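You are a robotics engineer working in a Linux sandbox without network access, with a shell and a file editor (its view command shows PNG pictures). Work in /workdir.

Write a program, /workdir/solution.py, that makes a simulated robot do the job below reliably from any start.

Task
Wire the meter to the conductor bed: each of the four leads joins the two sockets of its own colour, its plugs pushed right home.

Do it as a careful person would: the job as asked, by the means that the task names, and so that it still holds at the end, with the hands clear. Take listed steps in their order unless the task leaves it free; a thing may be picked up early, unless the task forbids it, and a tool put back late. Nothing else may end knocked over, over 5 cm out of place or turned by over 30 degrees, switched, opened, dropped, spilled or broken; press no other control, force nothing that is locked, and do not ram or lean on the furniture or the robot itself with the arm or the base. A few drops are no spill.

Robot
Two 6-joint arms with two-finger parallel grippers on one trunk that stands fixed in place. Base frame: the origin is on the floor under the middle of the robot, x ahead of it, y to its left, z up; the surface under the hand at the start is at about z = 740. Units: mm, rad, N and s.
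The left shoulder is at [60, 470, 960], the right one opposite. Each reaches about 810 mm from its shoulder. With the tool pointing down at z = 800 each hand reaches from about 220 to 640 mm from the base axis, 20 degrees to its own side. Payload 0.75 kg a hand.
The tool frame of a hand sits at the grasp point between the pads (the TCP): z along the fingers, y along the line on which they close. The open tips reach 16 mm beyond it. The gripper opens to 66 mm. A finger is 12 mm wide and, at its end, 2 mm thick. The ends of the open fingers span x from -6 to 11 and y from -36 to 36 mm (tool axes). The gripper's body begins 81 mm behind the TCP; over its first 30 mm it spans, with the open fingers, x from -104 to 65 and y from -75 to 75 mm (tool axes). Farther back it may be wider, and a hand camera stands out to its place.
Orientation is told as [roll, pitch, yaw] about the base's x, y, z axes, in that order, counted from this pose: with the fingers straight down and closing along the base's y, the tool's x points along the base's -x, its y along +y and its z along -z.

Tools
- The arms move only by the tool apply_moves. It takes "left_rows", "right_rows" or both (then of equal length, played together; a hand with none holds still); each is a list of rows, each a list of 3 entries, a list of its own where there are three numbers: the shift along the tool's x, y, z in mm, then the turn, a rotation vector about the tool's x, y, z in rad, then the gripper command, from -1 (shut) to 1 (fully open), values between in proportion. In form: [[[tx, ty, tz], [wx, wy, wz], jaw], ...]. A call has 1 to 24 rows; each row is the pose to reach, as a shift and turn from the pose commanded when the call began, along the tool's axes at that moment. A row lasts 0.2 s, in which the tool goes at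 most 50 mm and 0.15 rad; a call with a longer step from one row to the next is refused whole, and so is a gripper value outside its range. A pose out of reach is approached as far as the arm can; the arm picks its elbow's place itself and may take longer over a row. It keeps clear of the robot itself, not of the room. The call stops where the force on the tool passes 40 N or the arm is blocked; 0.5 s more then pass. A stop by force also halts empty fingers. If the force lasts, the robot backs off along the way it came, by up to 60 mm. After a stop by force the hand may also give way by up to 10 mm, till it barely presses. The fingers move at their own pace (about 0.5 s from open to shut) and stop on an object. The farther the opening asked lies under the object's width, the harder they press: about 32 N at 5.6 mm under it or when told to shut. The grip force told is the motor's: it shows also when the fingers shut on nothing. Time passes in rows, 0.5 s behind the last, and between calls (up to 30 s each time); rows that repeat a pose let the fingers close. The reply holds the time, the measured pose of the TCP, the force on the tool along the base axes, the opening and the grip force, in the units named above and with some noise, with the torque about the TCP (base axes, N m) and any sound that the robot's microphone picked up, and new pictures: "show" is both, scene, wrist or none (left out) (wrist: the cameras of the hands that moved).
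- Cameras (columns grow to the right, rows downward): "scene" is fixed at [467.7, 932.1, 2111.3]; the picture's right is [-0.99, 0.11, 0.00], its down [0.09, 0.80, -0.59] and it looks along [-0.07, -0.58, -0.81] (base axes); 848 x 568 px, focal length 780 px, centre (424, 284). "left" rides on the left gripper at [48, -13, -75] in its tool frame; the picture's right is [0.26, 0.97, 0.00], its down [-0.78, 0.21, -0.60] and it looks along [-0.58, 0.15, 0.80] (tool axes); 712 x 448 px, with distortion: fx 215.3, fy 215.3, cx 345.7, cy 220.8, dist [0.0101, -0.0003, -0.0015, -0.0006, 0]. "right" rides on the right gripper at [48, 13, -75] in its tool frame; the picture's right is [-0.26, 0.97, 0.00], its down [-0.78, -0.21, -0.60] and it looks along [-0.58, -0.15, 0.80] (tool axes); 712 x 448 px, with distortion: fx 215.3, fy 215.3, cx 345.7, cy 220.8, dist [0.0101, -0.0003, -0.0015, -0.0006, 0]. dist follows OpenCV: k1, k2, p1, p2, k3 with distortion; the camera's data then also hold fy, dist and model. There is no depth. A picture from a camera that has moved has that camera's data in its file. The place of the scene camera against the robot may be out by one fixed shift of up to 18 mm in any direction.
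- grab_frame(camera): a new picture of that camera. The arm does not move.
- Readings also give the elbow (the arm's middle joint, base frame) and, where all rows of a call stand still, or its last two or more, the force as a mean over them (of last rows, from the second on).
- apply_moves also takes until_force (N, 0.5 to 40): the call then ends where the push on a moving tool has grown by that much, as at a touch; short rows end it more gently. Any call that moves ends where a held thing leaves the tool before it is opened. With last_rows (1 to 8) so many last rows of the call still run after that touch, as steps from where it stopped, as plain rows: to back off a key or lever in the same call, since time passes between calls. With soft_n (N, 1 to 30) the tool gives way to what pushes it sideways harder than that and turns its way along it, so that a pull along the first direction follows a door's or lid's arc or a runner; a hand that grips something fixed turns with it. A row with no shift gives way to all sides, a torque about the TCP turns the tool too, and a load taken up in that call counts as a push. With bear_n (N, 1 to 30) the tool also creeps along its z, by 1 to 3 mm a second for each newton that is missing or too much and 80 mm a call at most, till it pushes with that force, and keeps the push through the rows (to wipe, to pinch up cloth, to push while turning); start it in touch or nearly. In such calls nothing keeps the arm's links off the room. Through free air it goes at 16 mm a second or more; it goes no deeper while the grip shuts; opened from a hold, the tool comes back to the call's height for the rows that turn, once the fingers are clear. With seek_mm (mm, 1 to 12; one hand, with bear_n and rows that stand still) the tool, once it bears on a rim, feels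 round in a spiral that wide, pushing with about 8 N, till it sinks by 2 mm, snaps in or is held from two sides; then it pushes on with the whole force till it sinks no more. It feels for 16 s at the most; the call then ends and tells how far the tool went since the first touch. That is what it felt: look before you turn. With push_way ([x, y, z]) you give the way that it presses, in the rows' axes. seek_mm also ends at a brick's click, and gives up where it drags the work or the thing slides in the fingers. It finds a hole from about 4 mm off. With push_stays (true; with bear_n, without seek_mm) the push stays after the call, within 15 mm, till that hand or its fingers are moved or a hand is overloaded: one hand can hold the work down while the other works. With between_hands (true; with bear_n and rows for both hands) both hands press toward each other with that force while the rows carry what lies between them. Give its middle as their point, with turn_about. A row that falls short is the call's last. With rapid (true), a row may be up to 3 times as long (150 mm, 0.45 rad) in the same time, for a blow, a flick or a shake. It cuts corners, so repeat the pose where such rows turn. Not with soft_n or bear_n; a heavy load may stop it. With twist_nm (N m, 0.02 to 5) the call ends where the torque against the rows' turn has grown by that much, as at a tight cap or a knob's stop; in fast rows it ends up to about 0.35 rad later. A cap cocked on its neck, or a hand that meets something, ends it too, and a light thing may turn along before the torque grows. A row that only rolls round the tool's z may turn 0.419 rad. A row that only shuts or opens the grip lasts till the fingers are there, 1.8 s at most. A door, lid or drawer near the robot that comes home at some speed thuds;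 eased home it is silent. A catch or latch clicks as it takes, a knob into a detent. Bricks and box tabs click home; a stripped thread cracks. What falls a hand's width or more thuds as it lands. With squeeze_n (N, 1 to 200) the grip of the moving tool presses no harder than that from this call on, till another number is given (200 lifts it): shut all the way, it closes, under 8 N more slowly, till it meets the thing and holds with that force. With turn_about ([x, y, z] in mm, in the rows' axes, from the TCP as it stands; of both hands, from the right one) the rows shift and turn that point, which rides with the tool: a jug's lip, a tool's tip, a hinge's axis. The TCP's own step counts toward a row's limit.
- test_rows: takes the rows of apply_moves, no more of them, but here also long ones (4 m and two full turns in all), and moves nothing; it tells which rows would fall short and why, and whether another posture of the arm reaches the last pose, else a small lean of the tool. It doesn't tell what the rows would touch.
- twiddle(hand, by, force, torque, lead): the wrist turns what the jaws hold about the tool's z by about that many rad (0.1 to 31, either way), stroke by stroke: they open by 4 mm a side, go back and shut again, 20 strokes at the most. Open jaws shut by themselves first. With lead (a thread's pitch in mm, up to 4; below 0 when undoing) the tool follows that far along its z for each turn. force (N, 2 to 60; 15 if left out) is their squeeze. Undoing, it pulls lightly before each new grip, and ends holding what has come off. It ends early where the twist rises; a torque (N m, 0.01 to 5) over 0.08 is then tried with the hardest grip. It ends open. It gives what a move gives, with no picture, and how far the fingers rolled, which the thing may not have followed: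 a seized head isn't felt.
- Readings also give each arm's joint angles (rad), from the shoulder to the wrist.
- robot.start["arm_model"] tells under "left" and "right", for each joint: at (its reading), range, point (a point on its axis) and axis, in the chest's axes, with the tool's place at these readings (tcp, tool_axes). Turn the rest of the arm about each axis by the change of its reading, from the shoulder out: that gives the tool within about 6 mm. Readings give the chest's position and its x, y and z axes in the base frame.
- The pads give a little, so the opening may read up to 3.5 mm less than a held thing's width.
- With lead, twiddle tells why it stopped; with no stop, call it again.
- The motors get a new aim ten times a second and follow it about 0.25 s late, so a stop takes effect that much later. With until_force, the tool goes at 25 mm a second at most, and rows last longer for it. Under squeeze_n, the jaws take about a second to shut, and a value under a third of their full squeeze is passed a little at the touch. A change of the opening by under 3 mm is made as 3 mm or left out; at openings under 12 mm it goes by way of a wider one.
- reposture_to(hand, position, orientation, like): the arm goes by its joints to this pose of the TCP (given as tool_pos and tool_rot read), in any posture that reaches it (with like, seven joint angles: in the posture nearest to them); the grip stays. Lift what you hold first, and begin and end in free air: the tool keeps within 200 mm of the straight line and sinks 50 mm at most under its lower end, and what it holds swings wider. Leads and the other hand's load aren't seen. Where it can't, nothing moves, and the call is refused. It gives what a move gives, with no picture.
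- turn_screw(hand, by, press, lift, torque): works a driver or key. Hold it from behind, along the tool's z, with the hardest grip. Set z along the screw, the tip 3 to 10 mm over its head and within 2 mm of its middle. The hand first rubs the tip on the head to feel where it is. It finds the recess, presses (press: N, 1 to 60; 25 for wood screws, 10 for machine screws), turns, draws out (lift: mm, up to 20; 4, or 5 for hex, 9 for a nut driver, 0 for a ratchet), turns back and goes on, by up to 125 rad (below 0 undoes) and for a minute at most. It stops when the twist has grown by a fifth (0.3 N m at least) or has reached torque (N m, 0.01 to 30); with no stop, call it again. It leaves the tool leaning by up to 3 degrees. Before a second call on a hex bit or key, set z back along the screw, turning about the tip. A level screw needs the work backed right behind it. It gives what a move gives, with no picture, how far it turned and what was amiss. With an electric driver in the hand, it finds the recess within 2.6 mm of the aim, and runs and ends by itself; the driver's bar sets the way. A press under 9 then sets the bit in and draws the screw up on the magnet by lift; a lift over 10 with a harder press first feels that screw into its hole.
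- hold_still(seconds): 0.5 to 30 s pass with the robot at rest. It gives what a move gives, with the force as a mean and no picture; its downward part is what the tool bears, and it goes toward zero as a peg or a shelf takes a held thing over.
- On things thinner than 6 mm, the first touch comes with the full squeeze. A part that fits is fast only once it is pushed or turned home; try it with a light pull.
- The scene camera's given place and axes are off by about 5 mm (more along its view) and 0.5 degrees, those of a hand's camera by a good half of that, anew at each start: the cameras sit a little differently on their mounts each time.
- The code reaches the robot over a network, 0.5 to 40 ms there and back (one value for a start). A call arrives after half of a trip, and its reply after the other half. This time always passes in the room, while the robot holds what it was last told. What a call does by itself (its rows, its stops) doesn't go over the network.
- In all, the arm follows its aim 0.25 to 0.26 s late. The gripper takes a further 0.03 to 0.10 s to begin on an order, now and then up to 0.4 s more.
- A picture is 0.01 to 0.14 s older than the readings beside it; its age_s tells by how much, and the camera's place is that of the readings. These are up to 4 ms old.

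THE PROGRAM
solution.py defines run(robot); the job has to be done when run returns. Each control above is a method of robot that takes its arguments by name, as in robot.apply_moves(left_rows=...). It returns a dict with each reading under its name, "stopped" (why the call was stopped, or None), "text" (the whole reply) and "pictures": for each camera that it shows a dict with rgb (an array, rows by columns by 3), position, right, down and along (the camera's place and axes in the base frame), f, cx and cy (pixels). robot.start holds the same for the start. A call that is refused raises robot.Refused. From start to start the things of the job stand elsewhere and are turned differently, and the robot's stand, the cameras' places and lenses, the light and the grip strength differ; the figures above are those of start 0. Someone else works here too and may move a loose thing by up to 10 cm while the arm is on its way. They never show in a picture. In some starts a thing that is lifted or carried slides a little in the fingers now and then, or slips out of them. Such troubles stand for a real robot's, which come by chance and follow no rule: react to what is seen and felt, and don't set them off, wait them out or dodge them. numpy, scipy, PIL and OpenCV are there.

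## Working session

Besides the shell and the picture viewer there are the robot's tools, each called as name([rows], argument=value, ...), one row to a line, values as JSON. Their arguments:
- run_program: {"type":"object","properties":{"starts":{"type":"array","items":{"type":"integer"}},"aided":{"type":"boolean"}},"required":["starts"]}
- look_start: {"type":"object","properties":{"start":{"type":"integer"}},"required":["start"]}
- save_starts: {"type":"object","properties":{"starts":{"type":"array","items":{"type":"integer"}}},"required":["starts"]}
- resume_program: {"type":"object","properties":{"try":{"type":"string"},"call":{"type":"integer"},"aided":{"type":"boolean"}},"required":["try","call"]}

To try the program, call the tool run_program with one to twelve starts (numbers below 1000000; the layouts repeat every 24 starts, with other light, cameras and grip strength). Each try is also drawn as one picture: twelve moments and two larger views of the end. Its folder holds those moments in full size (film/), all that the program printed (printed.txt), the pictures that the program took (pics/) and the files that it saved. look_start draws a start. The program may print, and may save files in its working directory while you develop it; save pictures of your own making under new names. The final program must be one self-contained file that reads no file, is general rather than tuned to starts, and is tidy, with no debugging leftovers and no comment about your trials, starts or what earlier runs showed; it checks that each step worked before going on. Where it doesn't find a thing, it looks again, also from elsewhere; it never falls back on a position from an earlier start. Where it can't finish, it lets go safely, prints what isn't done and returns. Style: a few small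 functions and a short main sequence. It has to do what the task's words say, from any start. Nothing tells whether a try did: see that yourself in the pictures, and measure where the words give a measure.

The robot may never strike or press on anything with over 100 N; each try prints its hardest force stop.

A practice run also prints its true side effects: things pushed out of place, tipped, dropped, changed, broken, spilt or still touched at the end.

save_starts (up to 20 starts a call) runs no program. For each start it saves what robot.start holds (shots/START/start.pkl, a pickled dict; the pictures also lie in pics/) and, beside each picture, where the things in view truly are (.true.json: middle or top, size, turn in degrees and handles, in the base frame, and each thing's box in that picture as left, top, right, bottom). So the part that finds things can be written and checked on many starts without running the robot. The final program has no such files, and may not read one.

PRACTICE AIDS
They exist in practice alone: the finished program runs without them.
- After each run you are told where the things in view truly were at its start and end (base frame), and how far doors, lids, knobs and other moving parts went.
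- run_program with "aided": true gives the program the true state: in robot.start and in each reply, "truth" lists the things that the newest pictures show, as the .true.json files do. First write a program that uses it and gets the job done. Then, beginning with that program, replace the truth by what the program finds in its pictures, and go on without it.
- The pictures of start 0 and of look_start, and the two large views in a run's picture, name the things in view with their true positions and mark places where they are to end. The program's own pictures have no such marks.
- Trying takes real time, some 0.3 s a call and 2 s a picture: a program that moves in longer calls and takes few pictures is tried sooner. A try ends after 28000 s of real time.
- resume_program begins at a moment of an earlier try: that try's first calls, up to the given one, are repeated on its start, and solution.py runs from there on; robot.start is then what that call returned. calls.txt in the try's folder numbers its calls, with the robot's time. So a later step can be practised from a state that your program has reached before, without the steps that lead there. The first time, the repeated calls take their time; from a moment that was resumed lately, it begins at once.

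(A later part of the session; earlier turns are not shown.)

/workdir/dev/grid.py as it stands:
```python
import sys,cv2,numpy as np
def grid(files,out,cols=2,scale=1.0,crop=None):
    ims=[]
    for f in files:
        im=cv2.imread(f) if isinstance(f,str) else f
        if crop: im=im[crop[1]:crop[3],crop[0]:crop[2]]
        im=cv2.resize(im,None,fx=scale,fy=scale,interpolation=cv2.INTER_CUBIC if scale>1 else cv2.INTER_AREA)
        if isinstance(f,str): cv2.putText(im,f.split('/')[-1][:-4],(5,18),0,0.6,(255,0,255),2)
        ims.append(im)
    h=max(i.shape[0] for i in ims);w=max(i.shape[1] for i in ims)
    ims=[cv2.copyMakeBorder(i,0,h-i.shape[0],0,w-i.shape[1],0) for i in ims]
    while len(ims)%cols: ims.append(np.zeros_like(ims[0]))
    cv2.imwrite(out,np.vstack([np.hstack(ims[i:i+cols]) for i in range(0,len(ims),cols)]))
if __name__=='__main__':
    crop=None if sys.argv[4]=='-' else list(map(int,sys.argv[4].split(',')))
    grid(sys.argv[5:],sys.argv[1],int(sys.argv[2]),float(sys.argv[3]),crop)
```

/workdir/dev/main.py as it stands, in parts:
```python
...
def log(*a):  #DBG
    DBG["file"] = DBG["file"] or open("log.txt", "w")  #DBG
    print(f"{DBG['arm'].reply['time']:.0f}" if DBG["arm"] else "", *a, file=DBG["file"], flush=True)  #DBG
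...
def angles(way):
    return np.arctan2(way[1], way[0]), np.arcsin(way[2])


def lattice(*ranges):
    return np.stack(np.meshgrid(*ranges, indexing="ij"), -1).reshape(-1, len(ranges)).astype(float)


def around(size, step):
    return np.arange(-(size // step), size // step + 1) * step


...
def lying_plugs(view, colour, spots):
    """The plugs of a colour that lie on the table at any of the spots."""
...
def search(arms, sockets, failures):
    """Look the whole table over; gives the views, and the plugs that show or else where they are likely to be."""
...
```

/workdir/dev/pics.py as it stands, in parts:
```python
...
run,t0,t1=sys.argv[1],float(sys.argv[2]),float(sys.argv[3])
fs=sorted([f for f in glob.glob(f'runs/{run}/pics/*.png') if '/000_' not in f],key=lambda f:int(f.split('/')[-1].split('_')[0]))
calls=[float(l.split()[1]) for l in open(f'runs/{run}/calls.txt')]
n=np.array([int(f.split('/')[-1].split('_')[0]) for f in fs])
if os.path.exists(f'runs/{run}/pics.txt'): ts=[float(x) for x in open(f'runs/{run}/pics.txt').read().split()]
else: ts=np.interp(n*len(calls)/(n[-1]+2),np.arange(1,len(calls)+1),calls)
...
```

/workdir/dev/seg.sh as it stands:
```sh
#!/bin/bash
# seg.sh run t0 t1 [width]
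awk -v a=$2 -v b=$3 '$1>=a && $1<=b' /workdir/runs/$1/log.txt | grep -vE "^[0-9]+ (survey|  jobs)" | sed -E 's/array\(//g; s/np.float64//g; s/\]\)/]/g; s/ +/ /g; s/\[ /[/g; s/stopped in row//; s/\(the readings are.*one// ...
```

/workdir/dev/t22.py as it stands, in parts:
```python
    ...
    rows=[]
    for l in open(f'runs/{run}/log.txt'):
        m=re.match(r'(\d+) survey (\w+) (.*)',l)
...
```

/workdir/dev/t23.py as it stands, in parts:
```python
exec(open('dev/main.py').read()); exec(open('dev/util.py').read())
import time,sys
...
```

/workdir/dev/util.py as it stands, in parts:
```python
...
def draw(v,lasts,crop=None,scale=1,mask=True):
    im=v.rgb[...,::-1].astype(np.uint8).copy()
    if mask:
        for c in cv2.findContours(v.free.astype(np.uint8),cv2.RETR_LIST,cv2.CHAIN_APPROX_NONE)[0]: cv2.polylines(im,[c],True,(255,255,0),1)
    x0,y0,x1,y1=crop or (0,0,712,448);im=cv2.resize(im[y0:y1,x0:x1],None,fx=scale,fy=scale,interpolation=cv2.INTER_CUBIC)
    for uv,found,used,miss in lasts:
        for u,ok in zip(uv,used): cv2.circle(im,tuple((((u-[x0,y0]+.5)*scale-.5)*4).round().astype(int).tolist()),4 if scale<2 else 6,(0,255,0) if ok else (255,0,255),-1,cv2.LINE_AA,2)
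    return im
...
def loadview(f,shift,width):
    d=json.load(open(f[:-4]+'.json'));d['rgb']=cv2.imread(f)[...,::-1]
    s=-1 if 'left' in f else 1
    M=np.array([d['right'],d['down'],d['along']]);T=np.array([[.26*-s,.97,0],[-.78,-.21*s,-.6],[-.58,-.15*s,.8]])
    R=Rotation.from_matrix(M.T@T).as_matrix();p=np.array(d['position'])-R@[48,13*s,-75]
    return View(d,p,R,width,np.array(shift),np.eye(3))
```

View /workdir/view/a.png

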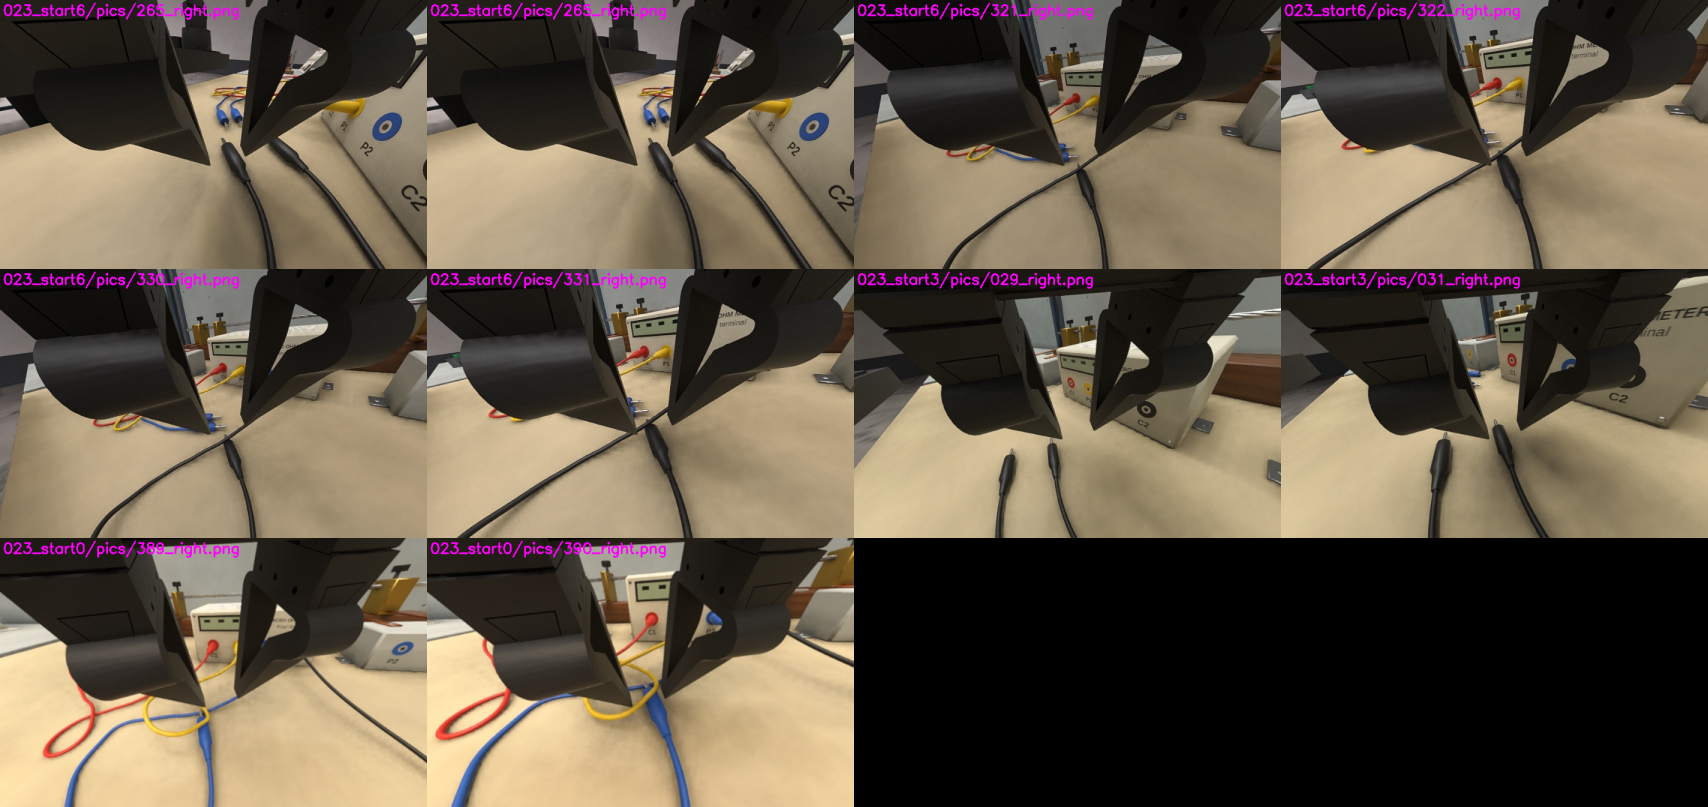

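```bash
cd /workdir; head -2 runs/023_start6/log.txt; head -2 runs/023_start3/log.txt; cat > dev/t24.py <<'E'
exec(open('dev/main.py').read()); exec(open('dev/util.py').read())
ims=[]
def off(run,side):
    for l in open(f'runs/{run}/log.txt'):
        w=l.replace('[',' ').replace(']',' ').split()
        if w[1]==side: return np.array(w[2:5],float)
for run,n,w in (('023_start6','265',26),('023_start6','322',26),('023_start3','031',26),('023_start6','482',12.9),('023_start6','481',12.9),('023_start6','459',12.9)):
    f=f'runs/{run}/pics/{n}_right.png'
    v=loadview(f,off(run,'right'),w)
    spots=np.r_[v.p[:2],746]+lattice(around(60,2),around(60,2),[0])
    if w>20: print([(p.at,np.degrees(angles(p.way)[0]).round(),p.dbg) for p in lying_plugs(v,'black',spots)])
    a=draw(v,v.lasts,(250,80,470,330),2);m=cv2.resize(np.uint8(255*v.mask['black'])[80:330,250:470],None,fx=2,fy=2)
    ims+=[a,cv2.cvtColor(m,cv2.COLOR_GRAY2BGR)]
grid([cv2.rotate(i,cv2.ROTATE_180) for i in ims],'view/a.png',6,.62)
E
python3 dev/t24.py
```

```text
0 left [-3.96  2.34  1.07]
0 right [ 1.54 -3.74 -3.29]
0 left [-2.35  0.84 -0.97]
0 right [-0.61 -2.19  8.57]
[]
[(array([372.98, -53.75, 748.79]), np.float64(45.0), array([0.87, 0.9 , 0.  ]))]
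[(array([367.25,  -1.44, 759.22]), np.float64(70.0), array([0.78, 0.66, 0.  ]))]
```

View /workdir/view/a.png

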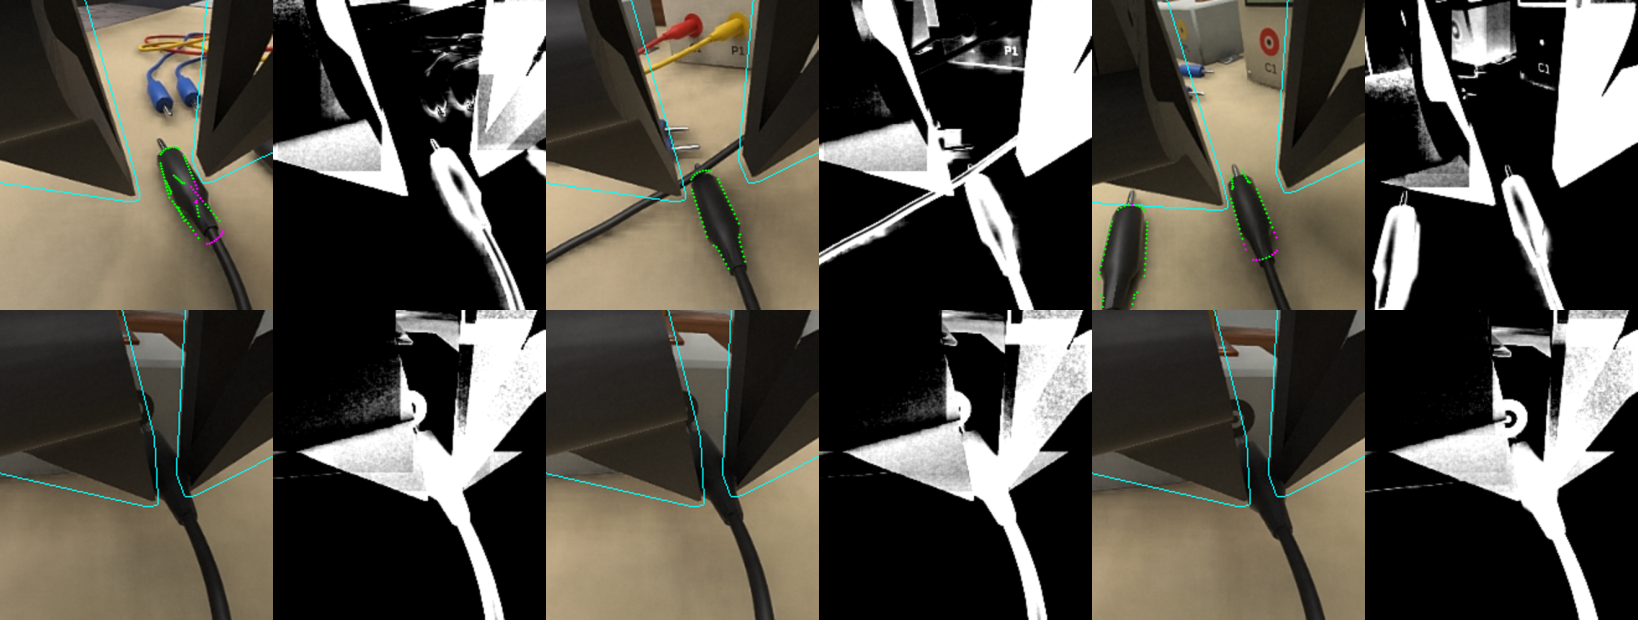

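```bash
cd /workdir; dev/seg.sh 023_start0 389 425 170; dev/seg.sh 023_start0 496 530 170; dev/seg.sh 023_start0 630 648 170;  dev/seg.sh 023_start3 117 136 170; dev/seg.sh 023_start3 366 405 170; dev/seg.sh 023_start8 387 425 170; dev/seg.sh 023_start11 589 640 170; dev/seg.sh 023_start19 397 420 170; grep -h "tugged" runs/023*/log.txt | cut -c1-40
```

```text
389 STATE [('blu', 371, -53, 746), ('blu', 517, -25, 782), ('red', 517, 330, 782), ('red', 517, 75, 782), ('bla', 409, -182, 746), ('bla', 517, -330, 782), ('yel', 517, 2
389 JOB left yellow [298.92 9.65 746.2 ] -> [523.77 229.73 784.09]
399 again 60 [([296.76, 12.23, 748.74], 157, [0.94, 0.81, 1. ])] ([300.0, 9.0, 747.0], 85, -130.0)
399 grip 10.0 [22. 10.] room 55 0.99
399 HEMMED
408 piece 60 19.92 0.38 ([347.24, -5.1 , 746.2 ], [0.97, -0.26, -0. ], [0.59, 0.06])
413 again 24 [([333.12, -0.19, 746.2 ], 158, [0.97, 0. ]), ([364.53, -13.2 , 746.2 ], -23, [0.97, 0. ]), ([321.12, 3.81, 746.2 ], 158, [0.78, 0. ]), ([352.53, -9.2 , 746.
415 down [3.04 -1.33 0.46] [-1.8, 1.4, 17.5]
416 STOP  1 (left hand): the force on the tool passed its limit at 40 N  [326.6 0.8 758.3]
417 STOP  3 (left hand): the held thing left the tool [326.1 1. 758.1]
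420 shut [2.44 -1.63 0.36] 11.7
420 SETBACK the fingers missed the cord
496 STATE [('blu', 370, -55, 746), ('blu', 517, -25, 782), ('red', 517, 330, 782), ('red', 517, 75, 782), ('bla', 517, -76, 782), ('bla', 517, -330, 782), ('yel', 517, 25
496 JOB left yellow [312.36 91.84 746.2 ] -> [523.77 229.73 784.09]
509 again 60 [([309.42, 93.28, 747.44], 139, [1. , 0.88, 0.87])] ([311.0, 89.0, 746.0], 90, 57.0)
509 grip 0.0 [22. 0.] room 50 0.86
509 HEMMED
518 piece 54 7.33 0.38 ([360.84, 52.84, 746.2 ], [0.79, -0.61, -0. ], [0.76, 0. ])
523 again 24 [([341.33, 67.21, 746.2 ], 135, [0.98, 0. ]), ([365.37, 43.17, 746.2 ], -45, [0.98, 0. ]), ([349.33, 59.21, 746.2 ], 135, [0.95, 0. ]), ([373.37, 35.17, 746.
525 down [0.1 0.06 0.66] [-8.0, 8.7, 22.9]
527 STOP  3 (left hand): the force on the tool passed its limit at 40 N  [348.3 64.9 758.4]
527 SETBACK the move was stopped
630 STATE [('blu', 377, 50, 747), ('blu', 517, -25, 782), ('red', 517, 330, 782), ('red', 517, 75, 782), ('bla', 517, -76, 782), ('bla', 517, -330, 782), ('yel', 517, 25,
630 JOB left blue [394.9 67.09 746.2 ] -> None
636 again 60 [([383.8 , 50.79, 750.55], 12, [0.81, 0.87, 0.98])] ([377.0, 50.0, 747.0], 90, 104.0)
636 grip 0.0 [22. 0.] room 62 0.97
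638 again 24 [([381.62, 50.69, 749.97], 13, [0.81, 0.79, 1. ])] ([377.0, 50.0, 747.0], 90, 104.0)
640 down [0.52 1.73 -1.42] [0.5, -1.3, 4.0]
641 shut [1.82 -0.87 1.78] 11.7
644 STOP  3 (left hand): the held thing left the tool [353.7 41. 819.2]
644 SETBACK the move was stopped
117 STATE [('blu', 427, 88, 746), ('blu', 503, 172, 746), ('red', 388, 160, 746), ('red', 376, 112, 747), ('bla', 369, 9, 746), ('bla', 418, -15, 746), ('yel', 271, -177,
117 JOB left red [399.76 137.61 746.2 ] -> [516.59 332.9 780.84]
124 again 60 [([398.31, 152.19, 753.65], -67, [1. , 1. , 0.13]), ([388.4 , 102.1 , 751.61], -72, [0.97, 0.79, 0. ])] ([388.0, 160.0, 746.0], 90, -65.0)
124 grip 0.37 [22. 0.] room 59 0.12
126 again 24 [([397.15, 155.91, 752.96], -66, [0.98, 0.99, 0.24])] ([388.0, 160.0, 746.0], 90, -65.0)
128 down [1.3 0.09 -1.25] [0.5, -0.2, 3.1]
129 shut [1. -0.41 -1.45] 12.0
131 STOP  4 (left hand): the held thing left the tool [386.5 182.3 778.5]
131 SETBACK the move was stopped
366 STATE [('blu', 509, 2, 746), ('blu', 538, 179, 746), ('red', 517, 75, 782), ('red', 517, 330, 782), ('bla', 463, 110, 746), ('bla', 464, 17, 746), ('yel', 517, 25, 78
366 JOB left yellow [324.17 4.46 746.2 ] -> [518.35 231.37 781.01]
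378 again 60 [([308.88, 3.36, 743.46], 9, [0.98, 0.96, 0.71])] ([306.0, 5.0, 746.0], 90, -81.0)
378 grip 0.54 [22. 0.] room 15 0.70
378 HEMMED
380 piece 42 73.99 0.38 ([253.76, -10.89, 746.2 ], [-0.99, -0.13, -0. ], [0.57, 0.45])
389 again 24 [([275.46, -6.46, 746.2 ], 7, [0.9 , 0.77]), ([241.76, -10.89, 746.2 ], -172, [0.9 , 0.77]), ([265.61, -10.67, 746.2 ], 0, [0.84, 0.83]), ([231.61, -10.67, 7
392 down [-0.89 -2.34 7.06] [-5.8, 11.3, 23.0]
396 shut [0.01 -7.34 7.06] 9.6
396 SETBACK the fingers missed the cord
387 STATE [('blu', 507, -230, 781), ('red', 517, 330, 782), ('red', 517, 75, 782), ('bla', 454, -164, 746), ('bla', 505, -144, 746), ('yel', 517, 25, 782), ('yel', 366, -
387 JOB right yellow [377.77 -70.44 746.2 ] -> None
396 again 60 [([369.74, -64.82, 744.54], 80, [1. , 0.9 , 0.86])] ([366.0, -64.0, 747.0], 92, -100.0)
396 grip 0.0 [22. 0.] room 83 0.86
396 HEMMED
400 piece 28 6.79 0.38 ([362.07, -129.76, 746.2 ], [-0.26, -0.97, -0. ], [0.75, 0. ])
407 again 24 [([362.98, -117.64, 746.2 ], 68, [0.98, 0.12]), ([349.97, -149.05, 746.2 ], -113, [0.98, 0. ]), ([364.87, -104.92, 746.2 ], 75, [0.98, 0. ]), ([356.07, -137.
409 down [2.9 -2.26 3.36] [1.5, 1.7, 18.9]
413 shut [9.7 -4.56 3.06] 9.2
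413 SETBACK the fingers missed the cord
589 JOB right black [507.46 -149.13 746.2 ] -> [520.09 -375.86 784.52]
597 again 60 [([503.62, -146.51, 747.71], 18, [1. , 0.86, 0. ])] ([499.0, -150.0, 746.0], 90, -71.0)
597 grip 63.99 [22. 10.] room -3 0.0
597 HEMMED
600 piece 28 38.90 0.38 ([427.46, -180.31, 746.2 ], [0.61, 0.79, 0. ], [1., 0.])
605 again 24 [([409.46, -204.31, 746.2 ], 53, [1., 0.]), ([388.76, -231.28, 746.2 ], -128, [1., 0.]), ([455.83, -163.29, 746.2 ], 30, [0.97, 1. ]), ([426.39, -180.29, 746
607 down [1.94 -0.76 0.96] [-17.2, -14.3, 29.7]
608 STOP  1 (right hand): the force on the tool passed its limit at 43 N  [414.9 -195. 759. ]
610 STOP  3 (right hand): the force on the tool passed its limit at 40 N  [414.6 -194.6 758.9]
610 SETBACK the move was stopped
621 STATE [('blu', 517, -280, 782), ('blu', 517, -75, 782), ('red', 517, 25, 782), ('red', 512, 279, 782), ('bla', 517, -125, 782), ('bla', 499, -150, 746), ('yel', 517, 
397 STATE [('blu', 467, 75, 782), ('blu', 354, 131, 748), ('red', 467, 430, 782), ('red', 467, 175, 782), ('bla', 387, -95, 746), ('bla', 432, -66, 746), ('yel', 467, 125
397 JOB left blue [356.44 118.81 746.2 ] -> None
406 again 60 [([355.31, 118.12, 745.11], -114, [0.68, 0.81, 1. ])] ([354.0, 131.0, 748.0], 73, -121.0)
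406 grip 23.07 [22. 10.] room 11 1.0
406 HEMMED
412 piece 64 73.74 0.38 ([353.1 , 135.41, 746.2 ], [0.5 , -0.87, -0. ], [0.92, 0. ])
418 again 24 [([326.26, 177.62, 746.2 ], 127, [1. , 0.48]), ([346.95, 150.64, 746.2 ], -53, [1. , 0.83]), ([338.26, 161.62, 746.2 ], 127, [1., 1.]), ([358.95, 134.64, 746
420 STOP  7 (left hand): the force on the tool passed its limit at 40 N  [348.9 149.7 761.2]
420 SETBACK the move was stopped
380   tugged 2.9 ([373.0, -52.0, 747.0],
733   tugged 2.3 ([424.0, -217.0, 747.0]
677   tugged 2.1 ([361.0, -101.0, 750.0]
333   tugged 2.3 ([307.0, 172.0, 746.0],
107   tugged 2.6 ([382.0, 159.0, 746.0],
528   tugged 2.5 ([416.0, 226.0, 747.0],
621   tugged 3.0 ([336.0, 286.0, 751.0],
890   tugged 2.9 ([413.0, -137.0, 747.0]
146   tugged 2.8 ([237.0, 132.0, 752.0],
562   tugged 2.5 ([354.0, -41.0, 747.0],
684   tugged 2.1 ([429.0, -106.0, 746.0]
```

```bash
cd /workdir; cat > dev/at.py <<'E'
# at.py pattern dt cols scale run... : picture nearest to each log line matching the pattern
import sys,glob,cv2,re
sys.path.insert(0,'dev')
from grid import grid
def at(run,t):
    fs=sorted([f for f in glob.glob(f'runs/{run}/pics/*.png') if '/000_' not in f],key=lambda f:int(f.split('/')[-1].split('_')[0]))
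    ts=[float(x) for x in open(f'runs/{run}/pics.txt').read().split()]
    return max([a for a in zip(ts,fs) if a[0]<=t+.51],key=lambda a:a[0])[1]
if __name__=='__main__':
    ims=[]
    for run in sys.argv[5:]:
        for l in open(f'runs/{run}/log.txt'):
            if re.search(sys.argv[1],l):
                t=float(l.split()[0])
                for dt in map(float,sys.argv[2].split(',')):
                    f=at(run,t+dt); im=cv2.imread(f)
                    im=cv2.rotate(im,cv2.ROTATE_180)[100:,156:556].copy() if 'scene' not in f else im[100:448,250:650].copy()
                    cv2.putText(im,f"{run[4:]} {f.split('/')[-1][:3]} t{t:.0f}",(5,25),0,.8,(255,0,255),2); ims.append(im)
    grid(ims,'view/a.png',int(sys.argv[3]),float(sys.argv[4]));print(len(ims))
E
python3 dev/at.py HEMMED 0 7 0.6 023_start{0,3,6,8,11,19}
```

```text
24
```

View /workdir/view/a.png

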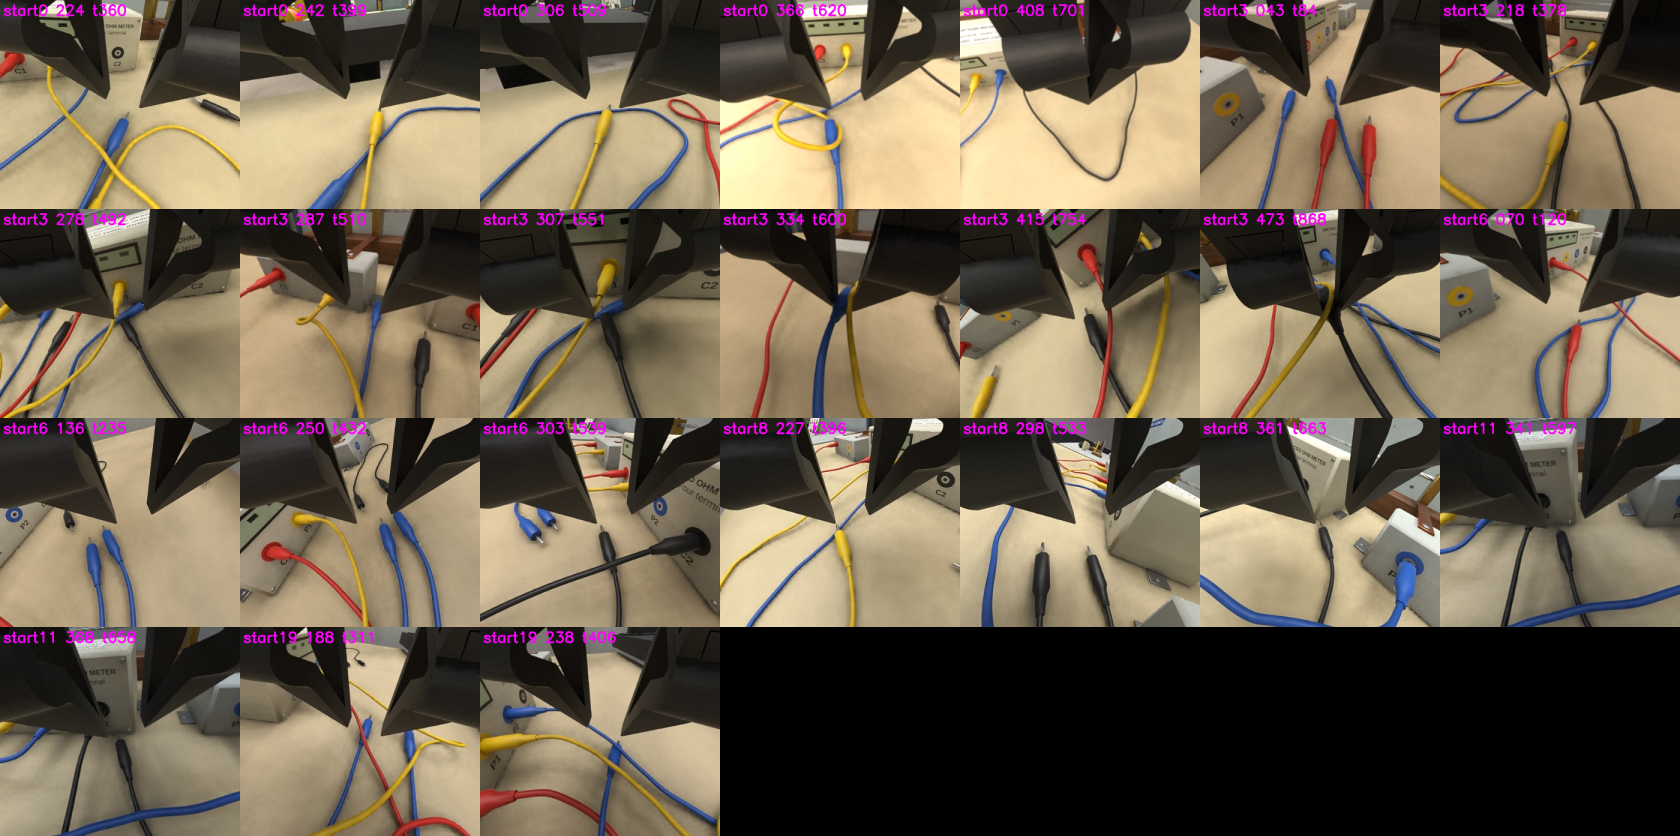

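```bash
cd /workdir; for a in "023_start1 500 535" "023_start7 135 168" "023_start8 290 316" "023_start7 195 226" "023_start11 135 172" "023_start19 515 552"; do echo == $a; dev/seg.sh $a 175 | grep -E "enter|press|STOP|SETB|home|held|inspect"; done; echo; dev/seg.sh 023_start7 540 700 175 | grep -E "press|STOP|SETB|home|inspect"
```

```text
== 023_start1 500 535
507 enter [0. -0.5] [0.18 -0.39 -0.37] [1.95 -0.52 0.15] [2.45 -0.22 -0.35] [6.58 0.35 0.76] [8.87 0.44 0.63] [-25.4, -5.6, 1.6] ([458.0, -181.0, 784.0], 84, 108.0)
508 press 22 0 [443.9 -184.6 798.7] [-29.0, -8.2, 0.1] None ([458.0, -181.0, 784.0], 84, 108.0)
510 press 25 0 [444. -184.4 798.6] [-31.7, -8.8, 0.9] None ([458.0, -181.0, 784.0], 84, 108.0)
512 press 28 0 [444.2 -184.3 798.6] [-35.3, -10.4, 2.5] None ([458.0, -180.0, 784.0], 84, 108.0)
516 STOP  4 (right hand): the held thing left the tool [452.8 -181.4 805.7]
520 SETBACK the plug has fallen out
528 inspect right black [488.05 -281.46 785.97] seated [472.73 -282.65 788.15 -0.03 0.02 15.94 0.59 0.74] ring None ([467.0, -280.0, 782.0], 90, 90.0)
530 inspect right black [488.05 -281.46 785.97] seated [479.49 -276.1 804.21 -0.04 -0. -15.67 0.22 0.74] ring None ([467.0, -280.0, 782.0], 90, 90.0)
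531 inspect right black [488.05 -281.46 785.97] seated [462.27 -283.7 798.21 -0.06 0.01 7.47 0.27 0.78] ring None ([467.0, -280.0, 782.0], 90, 90.0)
534 inspect right blue [472.46 -184.42 786.21] seated [463.8 -183.57 785.45 -0. 0.01 11.34 1. 0.88] ring None ([458.0, -180.0, 781.0], 93, 87.0)
== 023_start7 135 168
137 held [15.46 -0.14 -2.28 0.01 0.01 0.96 0.88] 12.2
146 enter [0. -0.5] [0.4 0.32 -0.62] [2.63 0.06 0.44] [5.54 0.49 1.86] [8.62 0.7 3.56] [-17.2, 2.5, 0.0] ([510.0, 330.0, 783.0], 86, -84.0)
148 press 22 0 [493.3 323.7 800.6] [-25.7, 4.9, 0.4] None ([510.0, 330.0, 783.0], 86, -84.0)
150 press 25 0 [493.6 323.5 800.6] [-24.5, 2.2, -0.3] None ([510.0, 330.0, 784.0], 85, -83.0)
151 press 28 0 [493.7 323.6 800.7] [-32.8, 4.9, -0.3] None ([510.0, 330.0, 784.0], 85, -83.0)
157 press 22 4 [495.1 323.4 801.6] [-27.1, 4.9, 7.7] None ([510.0, 330.0, 781.0], 94, -98.0)
158 STOP  3 (left hand): the held thing left the tool [513.5 338.6 810.4]
162 SETBACK the plug has fallen out
== 023_start8 290 316
294 held [14.83 0.49 -1.17 -0.03 -0.02 0.94 0.73] 11.5
303 enter [0. -0.5] [-0.5 0.24 -0.78] [2.48 -0.84 -0.15] [5.91 0.21 1.03] [7.73 0.38 1.7 ] [-16.4, -0.8, 0.5] ([506.0, -231.0, 784.0], 85, -26.0)
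304 press 22 0 [495.8 -237.7 798.4] [-25.2, -5.7, 0.8] None ([507.0, -231.0, 784.0], 84, -24.0)
306 press 25 0 [496.9 -237.8 798.8] [-27.3, -3.2, 0.9] None ([508.0, -231.0, 784.0], 84, -23.0)
308 press 28 0 [497. -237.6 798.8] [-28.9, -2.9, 2.1] None ([508.0, -231.0, 784.0], 84, -22.0)
311 SETBACK the plug has fallen out
== 023_start7 195 226
197 held [15.09 0.19 0.81 -0.11 -0.01 1. 0.85] 11.5
206 enter [0. -0.5] [0.5 1.84 -0.76] [4.52 0.66 -1.47] [9.77 0.17 -0.45] [9.9 0.34 -0.45] [-24.0, -8.5, 3.0] ([510.0, 26.0, 781.0], 92, -98.0)
208 STOP  4 (right hand): the force on the tool passed its limit at 40 N  [501.2 19.7 792.8]
213 press 22 4 [501.8 20. 792.8] [-21.7, -6.6, 8.3] None ([511.0, 26.0, 782.0], 91, -95.0)
214 STOP  3 (right hand): the force on the tool passed its limit at 40 N  [501.9 19.9 792.4]
219 STOP  5 (right hand): the force on the tool passed its limit at 40 N  [502.4 20. 792.3]
221 home False ([510.0, 25.0, 781.0], 92, -95.0)
225 inspect right yellow [524.28 22.46 782.7 ] seated [517.18 23.52 781.51 0.01 0.01 8.57 1. 0.94] ring None ([510.0, 25.0, 781.0], 92, -95.0)
== 023_start11 135 172
142 enter [0. -0.5] [-0.08 -1.55 0.31] [2.42 0.36 1.01] [2.88 0.85 0.5 ] [5.99 1.15 1.17] [9.78 1.23 1.07] [-20.0, 3.2, 1.3] ([509.0, 281.0, 783.0], 86, -4.0)
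144 press 22 0 [494.8 276.6 798.5] [-22.0, 1.0, 5.1] None ([510.0, 280.0, 783.0], 86, -1.0)
145 press 25 0 [495.2 276.7 798.5] [-27.8, 2.3, 6.2] None ([510.0, 280.0, 783.0], 86, 3.0)
147 press 28 0 [495.5 276.8 798.6] [-30.3, 3.1, 5.5] None ([510.0, 280.0, 783.0], 86, 5.0)
152 press 22 4 [496.3 277.2 798.3] [-24.9, 2.1, 6.4] None ([511.0, 281.0, 783.0], 88, 59.0)
154 press 25 4 [496.9 277.2 797.9] [-26.9, 2.5, 8.1] None ([511.0, 280.0, 783.0], 88, 61.0)
155 press 28 4 [497.6 277.2 798.1] [-31.3, 3.9, 6.6] None ([512.0, 280.0, 783.0], 88, 62.0)
160 press 22 -2 [497. 277.4 797.6] [-26.8, 4.5, 0.0] None ([512.0, 280.0, 782.0], 89, 78.0)
162 press 25 -2 [497.7 277.4 797.7] [-26.5, 1.1, 0.0] None ([512.0, 280.0, 782.0], 89, 76.0)
163 press 28 -2 [498.1 277.5 797.8] [-31.1, 3.3, 1.5] None ([513.0, 280.0, 782.0], 89, 75.0)
166 home False ([512.0, 280.0, 782.0], 90, 87.0)
170 inspect left red [519.75 273.95 785.8 ] seated [515.62 273.52 786.9 0. -0. 5.13 0.98 1. ] ring None ([512.0, 280.0, 782.0], 90, 87.0)
== 023_start19 515 552
518 held [11.74 0.17 0.58 -0.14 -0.02 1. 0.87] 12.1
528 enter [0. -0.5] [0.56 1.41 -1.13] [4.22 -0.68 -2.09] [6.54 -1.08 -1.93] [8.88 -1.56 -1.62] [9.36 -1.26 -1.66] [-15.2, 1.9, 5.8] ([459.0, 25.0, 780.0], 95, -102.0)
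530 press 22 0 [448.2 28.5 795.6] [-19.1, -2.8, 4.1] None ([459.0, 25.0, 780.0], 95, -102.0)
532 STOP  5 (right hand): the force on the tool passed its limit at 40 N  [447.9 29.7 795.8]
536 press 22 4 [449.8 28.3 795.5] [-22.7, -6.9, 7.7] None ([460.0, 25.0, 781.0], 93, -99.0)
538 press 25 4 [451.6 29. 794.2] [-11.0, 8.0, 7.5] None ([461.0, 26.0, 781.0], 94, -103.0)
539 STOP  4 (right hand): the force on the tool passed its limit at 40 N  [453.2 29.9 794.3]
544 press 22 -2 [455.5 28.4 794.5] [-18.6, -4.1, -0.2] None ([463.0, 25.0, 782.0], 90, -92.0)
546 press 25 -2 [457.9 28.2 794.8] [-28.5, -15.5, -1.0] None ([465.0, 25.0, 782.0], 89, -88.0)
547 STOP  3 (right hand): the force on the tool passed its limit at 40 N  [457.4 29.4 794.8]
549 home False ([465.0, 25.0, 782.0], 90, -90.0)

543 press 22 0 [502.9 -329.8 795.5] [-26.8, -4.2, 3.1] None ([517.0, -330.0, 782.0], 91, 97.0)
544 press 25 0 [503. -329.8 795.4] [-30.5, -3.2, 3.3] None ([517.0, -330.0, 782.0], 91, 97.0)
546 press 28 0 [503.3 -329.9 795.4] [-31.9, -2.2, 3.8] None ([517.0, -330.0, 782.0], 91, 94.0)
551 press 22 4 [503.8 -330.2 796.3] [-23.1, -2.6, 3.6] None ([517.0, -330.0, 782.0], 90, 92.0)
553 press 25 4 [504.1 -330. 795.8] [-23.9, -0.7, 5.0] None ([517.0, -330.0, 782.0], 90, 92.0)
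554 press 28 4 [504.2 -330. 795.8] [-33.6, -4.1, 7.1] None ([517.0, -330.0, 782.0], 90, 92.0)
559 press 22 -2 [504.7 -330.1 796.6] [-25.0, -2.9, 1.6] None ([517.0, -330.0, 782.0], 90, 90.0)
561 press 25 -2 [504.7 -330.1 796.6] [-31.8, -4.8, 0.4] None ([517.0, -330.0, 782.0], 90, 89.0)
562 press 28 -2 [504.9 -330. 796.6] [-31.7, -3.4, 0.4] None ([517.0, -330.0, 782.0], 90, 88.0)
565 home False ([517.0, -330.0, 782.0], 90, 89.0)
569 inspect right black [537.36 -330.91 784.76] seated [522.89 -331.62 783.19 -0.01 0.01 -0.96 1. 0.77] ring None ([517.0, -330.0, 782.0], 90, 89.0)
571 inspect right blue [522.85 -232.58 783.2 ] seated [520.58 -232.44 782.84 -0.02 -0.01 2.72 0.98 1. ] ring None ([517.0, -230.0, 782.0], 91, -114.0)
574 inspect right black [523.39 -76.98 782.2 ] seated [522.57 -77.43 782.8 0.01 0.01 14.08 0.53 0.84] ring None ([517.0, -75.0, 782.0], 90, 65.0)
575 inspect right black [523.39 -76.98 782.2 ] seated [522.19 -76.22 782.07 0.02 -0. 0.61 0.96 0.82] ring None ([517.0, -75.0, 782.0], 90, 65.0)
576 inspect right blue [522.03 -29.6 787.92] seated [521.81 -26.61 782.43 -0.01 -0. 0.88 0.98 1. ] ring None ([517.0, -25.0, 782.0], 90, 89.0)
586 inspect left yellow [525.75 23.59 781.57] seated [514.64 20.48 785.47 -0.01 0.01 7.34 1. 0.93] ring None ([510.0, 25.0, 781.0], 92, -96.0)
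592 press 22 0 [497.1 22.6 796.5] [-19.5, 1.7, 2.6] None ([512.0, 24.0, 782.0], 91, -91.0)
593 press 25 0 [497.4 22.6 796.6] [-23.6, 6.0, 2.8] None ([512.0, 24.0, 782.0], 91, -90.0)
594 STOP  3 (left hand): the force on the tool passed its limit at 40 N  [497.7 21.9 796.8]
599 press 22 4 [497.9 22.6 796.4] [-31.2, 14.6, 7.7] None ([512.0, 24.0, 782.0], 91, -91.0)
601 press 25 4 [498.2 22.5 796.2] [-22.6, 4.8, 8.7] None ([513.0, 24.0, 782.0], 91, -91.0)
602 press 28 4 [498.9 22.5 796. ] [-27.6, 9.4, 8.7] None ([513.0, 24.0, 782.0], 91, -91.0)
607 press 22 -2 [498.8 22.6 796.2] [-15.5, -2.3, 2.9] None ([512.0, 24.0, 782.0], 91, -89.0)
609 press 25 -2 [499.2 22.8 796.2] [-27.3, 9.5, 1.3] None ([513.0, 24.0, 782.0], 91, -89.0)
610 press 28 -2 [499.5 22.9 796.3] [-30.5, 11.6, 1.2] None ([513.0, 24.0, 782.0], 91, -89.0)
613 home False ([513.0, 24.0, 782.0], 91, -90.0)
617 inspect left yellow [521.97 20.38 785.51] seated [516.29 20. 785.19 -0.01 -0. 5.52 1. 0.96] ring None ([513.0, 25.0, 782.0], 90, -91.0)
618 inspect left red [520.23 69.75 784.85] seated [519.94 69.5 784.98 -0.02 -0. 0.99 0.98 1. ] ring None ([517.0, 75.0, 782.0], 90, 84.0)
621 inspect left yellow [521.62 225.92 785.08] seated [520.38 225.44 786.3 0.01 0.02 20.62 0.63 0.98] ring None ([517.0, 230.0, 782.0], 90, 100.0)
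622 inspect left yellow [521.62 225.92 785.08] seated [522.03 225.55 785.04 0. 0. 0.72 1. 0.97] ring None ([517.0, 230.0, 782.0], 90, 100.0)
624 inspect left red [520.33 325.02 784.02] seated [511.12 324.49 784.75 -0. 0. 8.6 1. 0.95] ring None ([510.0, 330.0, 781.0], 93, -96.0)
630 press 22 0 [491.4 323.3 794.8] [-26.8, 3.5, 3.5] None ([510.0, 330.0, 781.0], 93, -96.0)
632 press 25 0 [492.4 323.3 794.9] [-25.9, 1.6, 3.8] None ([511.0, 330.0, 781.0], 93, -96.0)
633 press 28 0 [493.2 323.5 795.2] [-30.2, 3.9, 2.8] None ([512.0, 330.0, 781.0], 93, -96.0)
638 press 22 4 [497.2 323.6 795.9] [-15.7, 1.3, 2.2] snap ([516.0, 330.0, 782.0], 91, -92.0)
642 home True ([517.0, 330.0, 782.0], 90, -89.0)
646 inspect left red [519.72 324.48 784.77] seated [519.48 324.65 784.35 0. -0. 0.86 0.98 1. ] ring None ([517.0, 330.0, 782.0], 90, -89.0)
652 inspect right black [521.93 -331.61 783.18] seated [520.77 -330.99 786.22 -0.01 0.03 17.36 0.63 0.83] ring None ([517.0, -330.0, 782.0], 90, 89.0)
654 inspect right black [521.93 -331.61 783.18] seated [522.73 -331.1 782.57 -0.01 0.01 0.28 0.98 0.8 ] ring None ([517.0, -330.0, 782.0], 90, 89.0)
656 inspect right blue [523.3 -232.49 782.82] seated [520.86 -232.33 783.2 -0.01 0. 1.7 0.98 1. ] ring None ([517.0, -230.0, 782.0], 91, -110.0)
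658 inspect right black [522.8 -76.21 782.07] seated [536.74 -73.04 784.08 -0.02 0.01 -17.03 0.24 0.79] ring None ([517.0, -75.0, 782.0], 90, 68.0)
660 inspect right black [522.8 -76.21 782.07] seated [522.01 -76.08 782.21 0.02 -0. 0.76 0.98 0.85] ring None ([517.0, -75.0, 782.0], 90, 68.0)
662 inspect right blue [522.69 -26.62 782.42] seated [522.12 -26.57 781.69 -0.01 -0.01 1.38 0.98 1. ] ring None ([517.0, -25.0, 782.0], 90, 89.0)
671 inspect left yellow [521.81 19.97 785.19] seated [516.74 20.22 785.71 -0. 0. 4.84 1. 0.99] ring None ([513.0, 25.0, 782.0], 90, -91.0)
677 press 22 0 [502.1 23.4 796.5] [-15.7, 0.0, 1.1] snap ([517.0, 25.0, 782.0], 90, -90.0)
681 home True ([517.0, 25.0, 782.0], 90, -90.0)
685 inspect left yellow [521.58 20.19 785.73] seated [520.44 20.11 785.98 -0. -0. 1.06 0.98 0.96] ring None ([517.0, 25.0, 782.0], 90, -90.0)
687 inspect left red [520.92 69.48 784.98] seated [519.79 69.72 784.88 -0.02 -0. 0.66 1. 1. ] ring None ([517.0, 75.0, 782.0], 90, 86.0)
690 inspect left yellow [522.75 225.56 785.04] seated [520.94 225.39 784.64 0.01 0. 1.22 0.96 0.99] ring None ([517.0, 230.0, 782.0], 90, 100.0)
692 inspect left red [520.35 324.65 784.35] seated [519.86 324.7 784.56 0. -0. 0.58 0.98 1. ] ring None ([517.0, 330.0, 782.0], 90, -89.0)
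```

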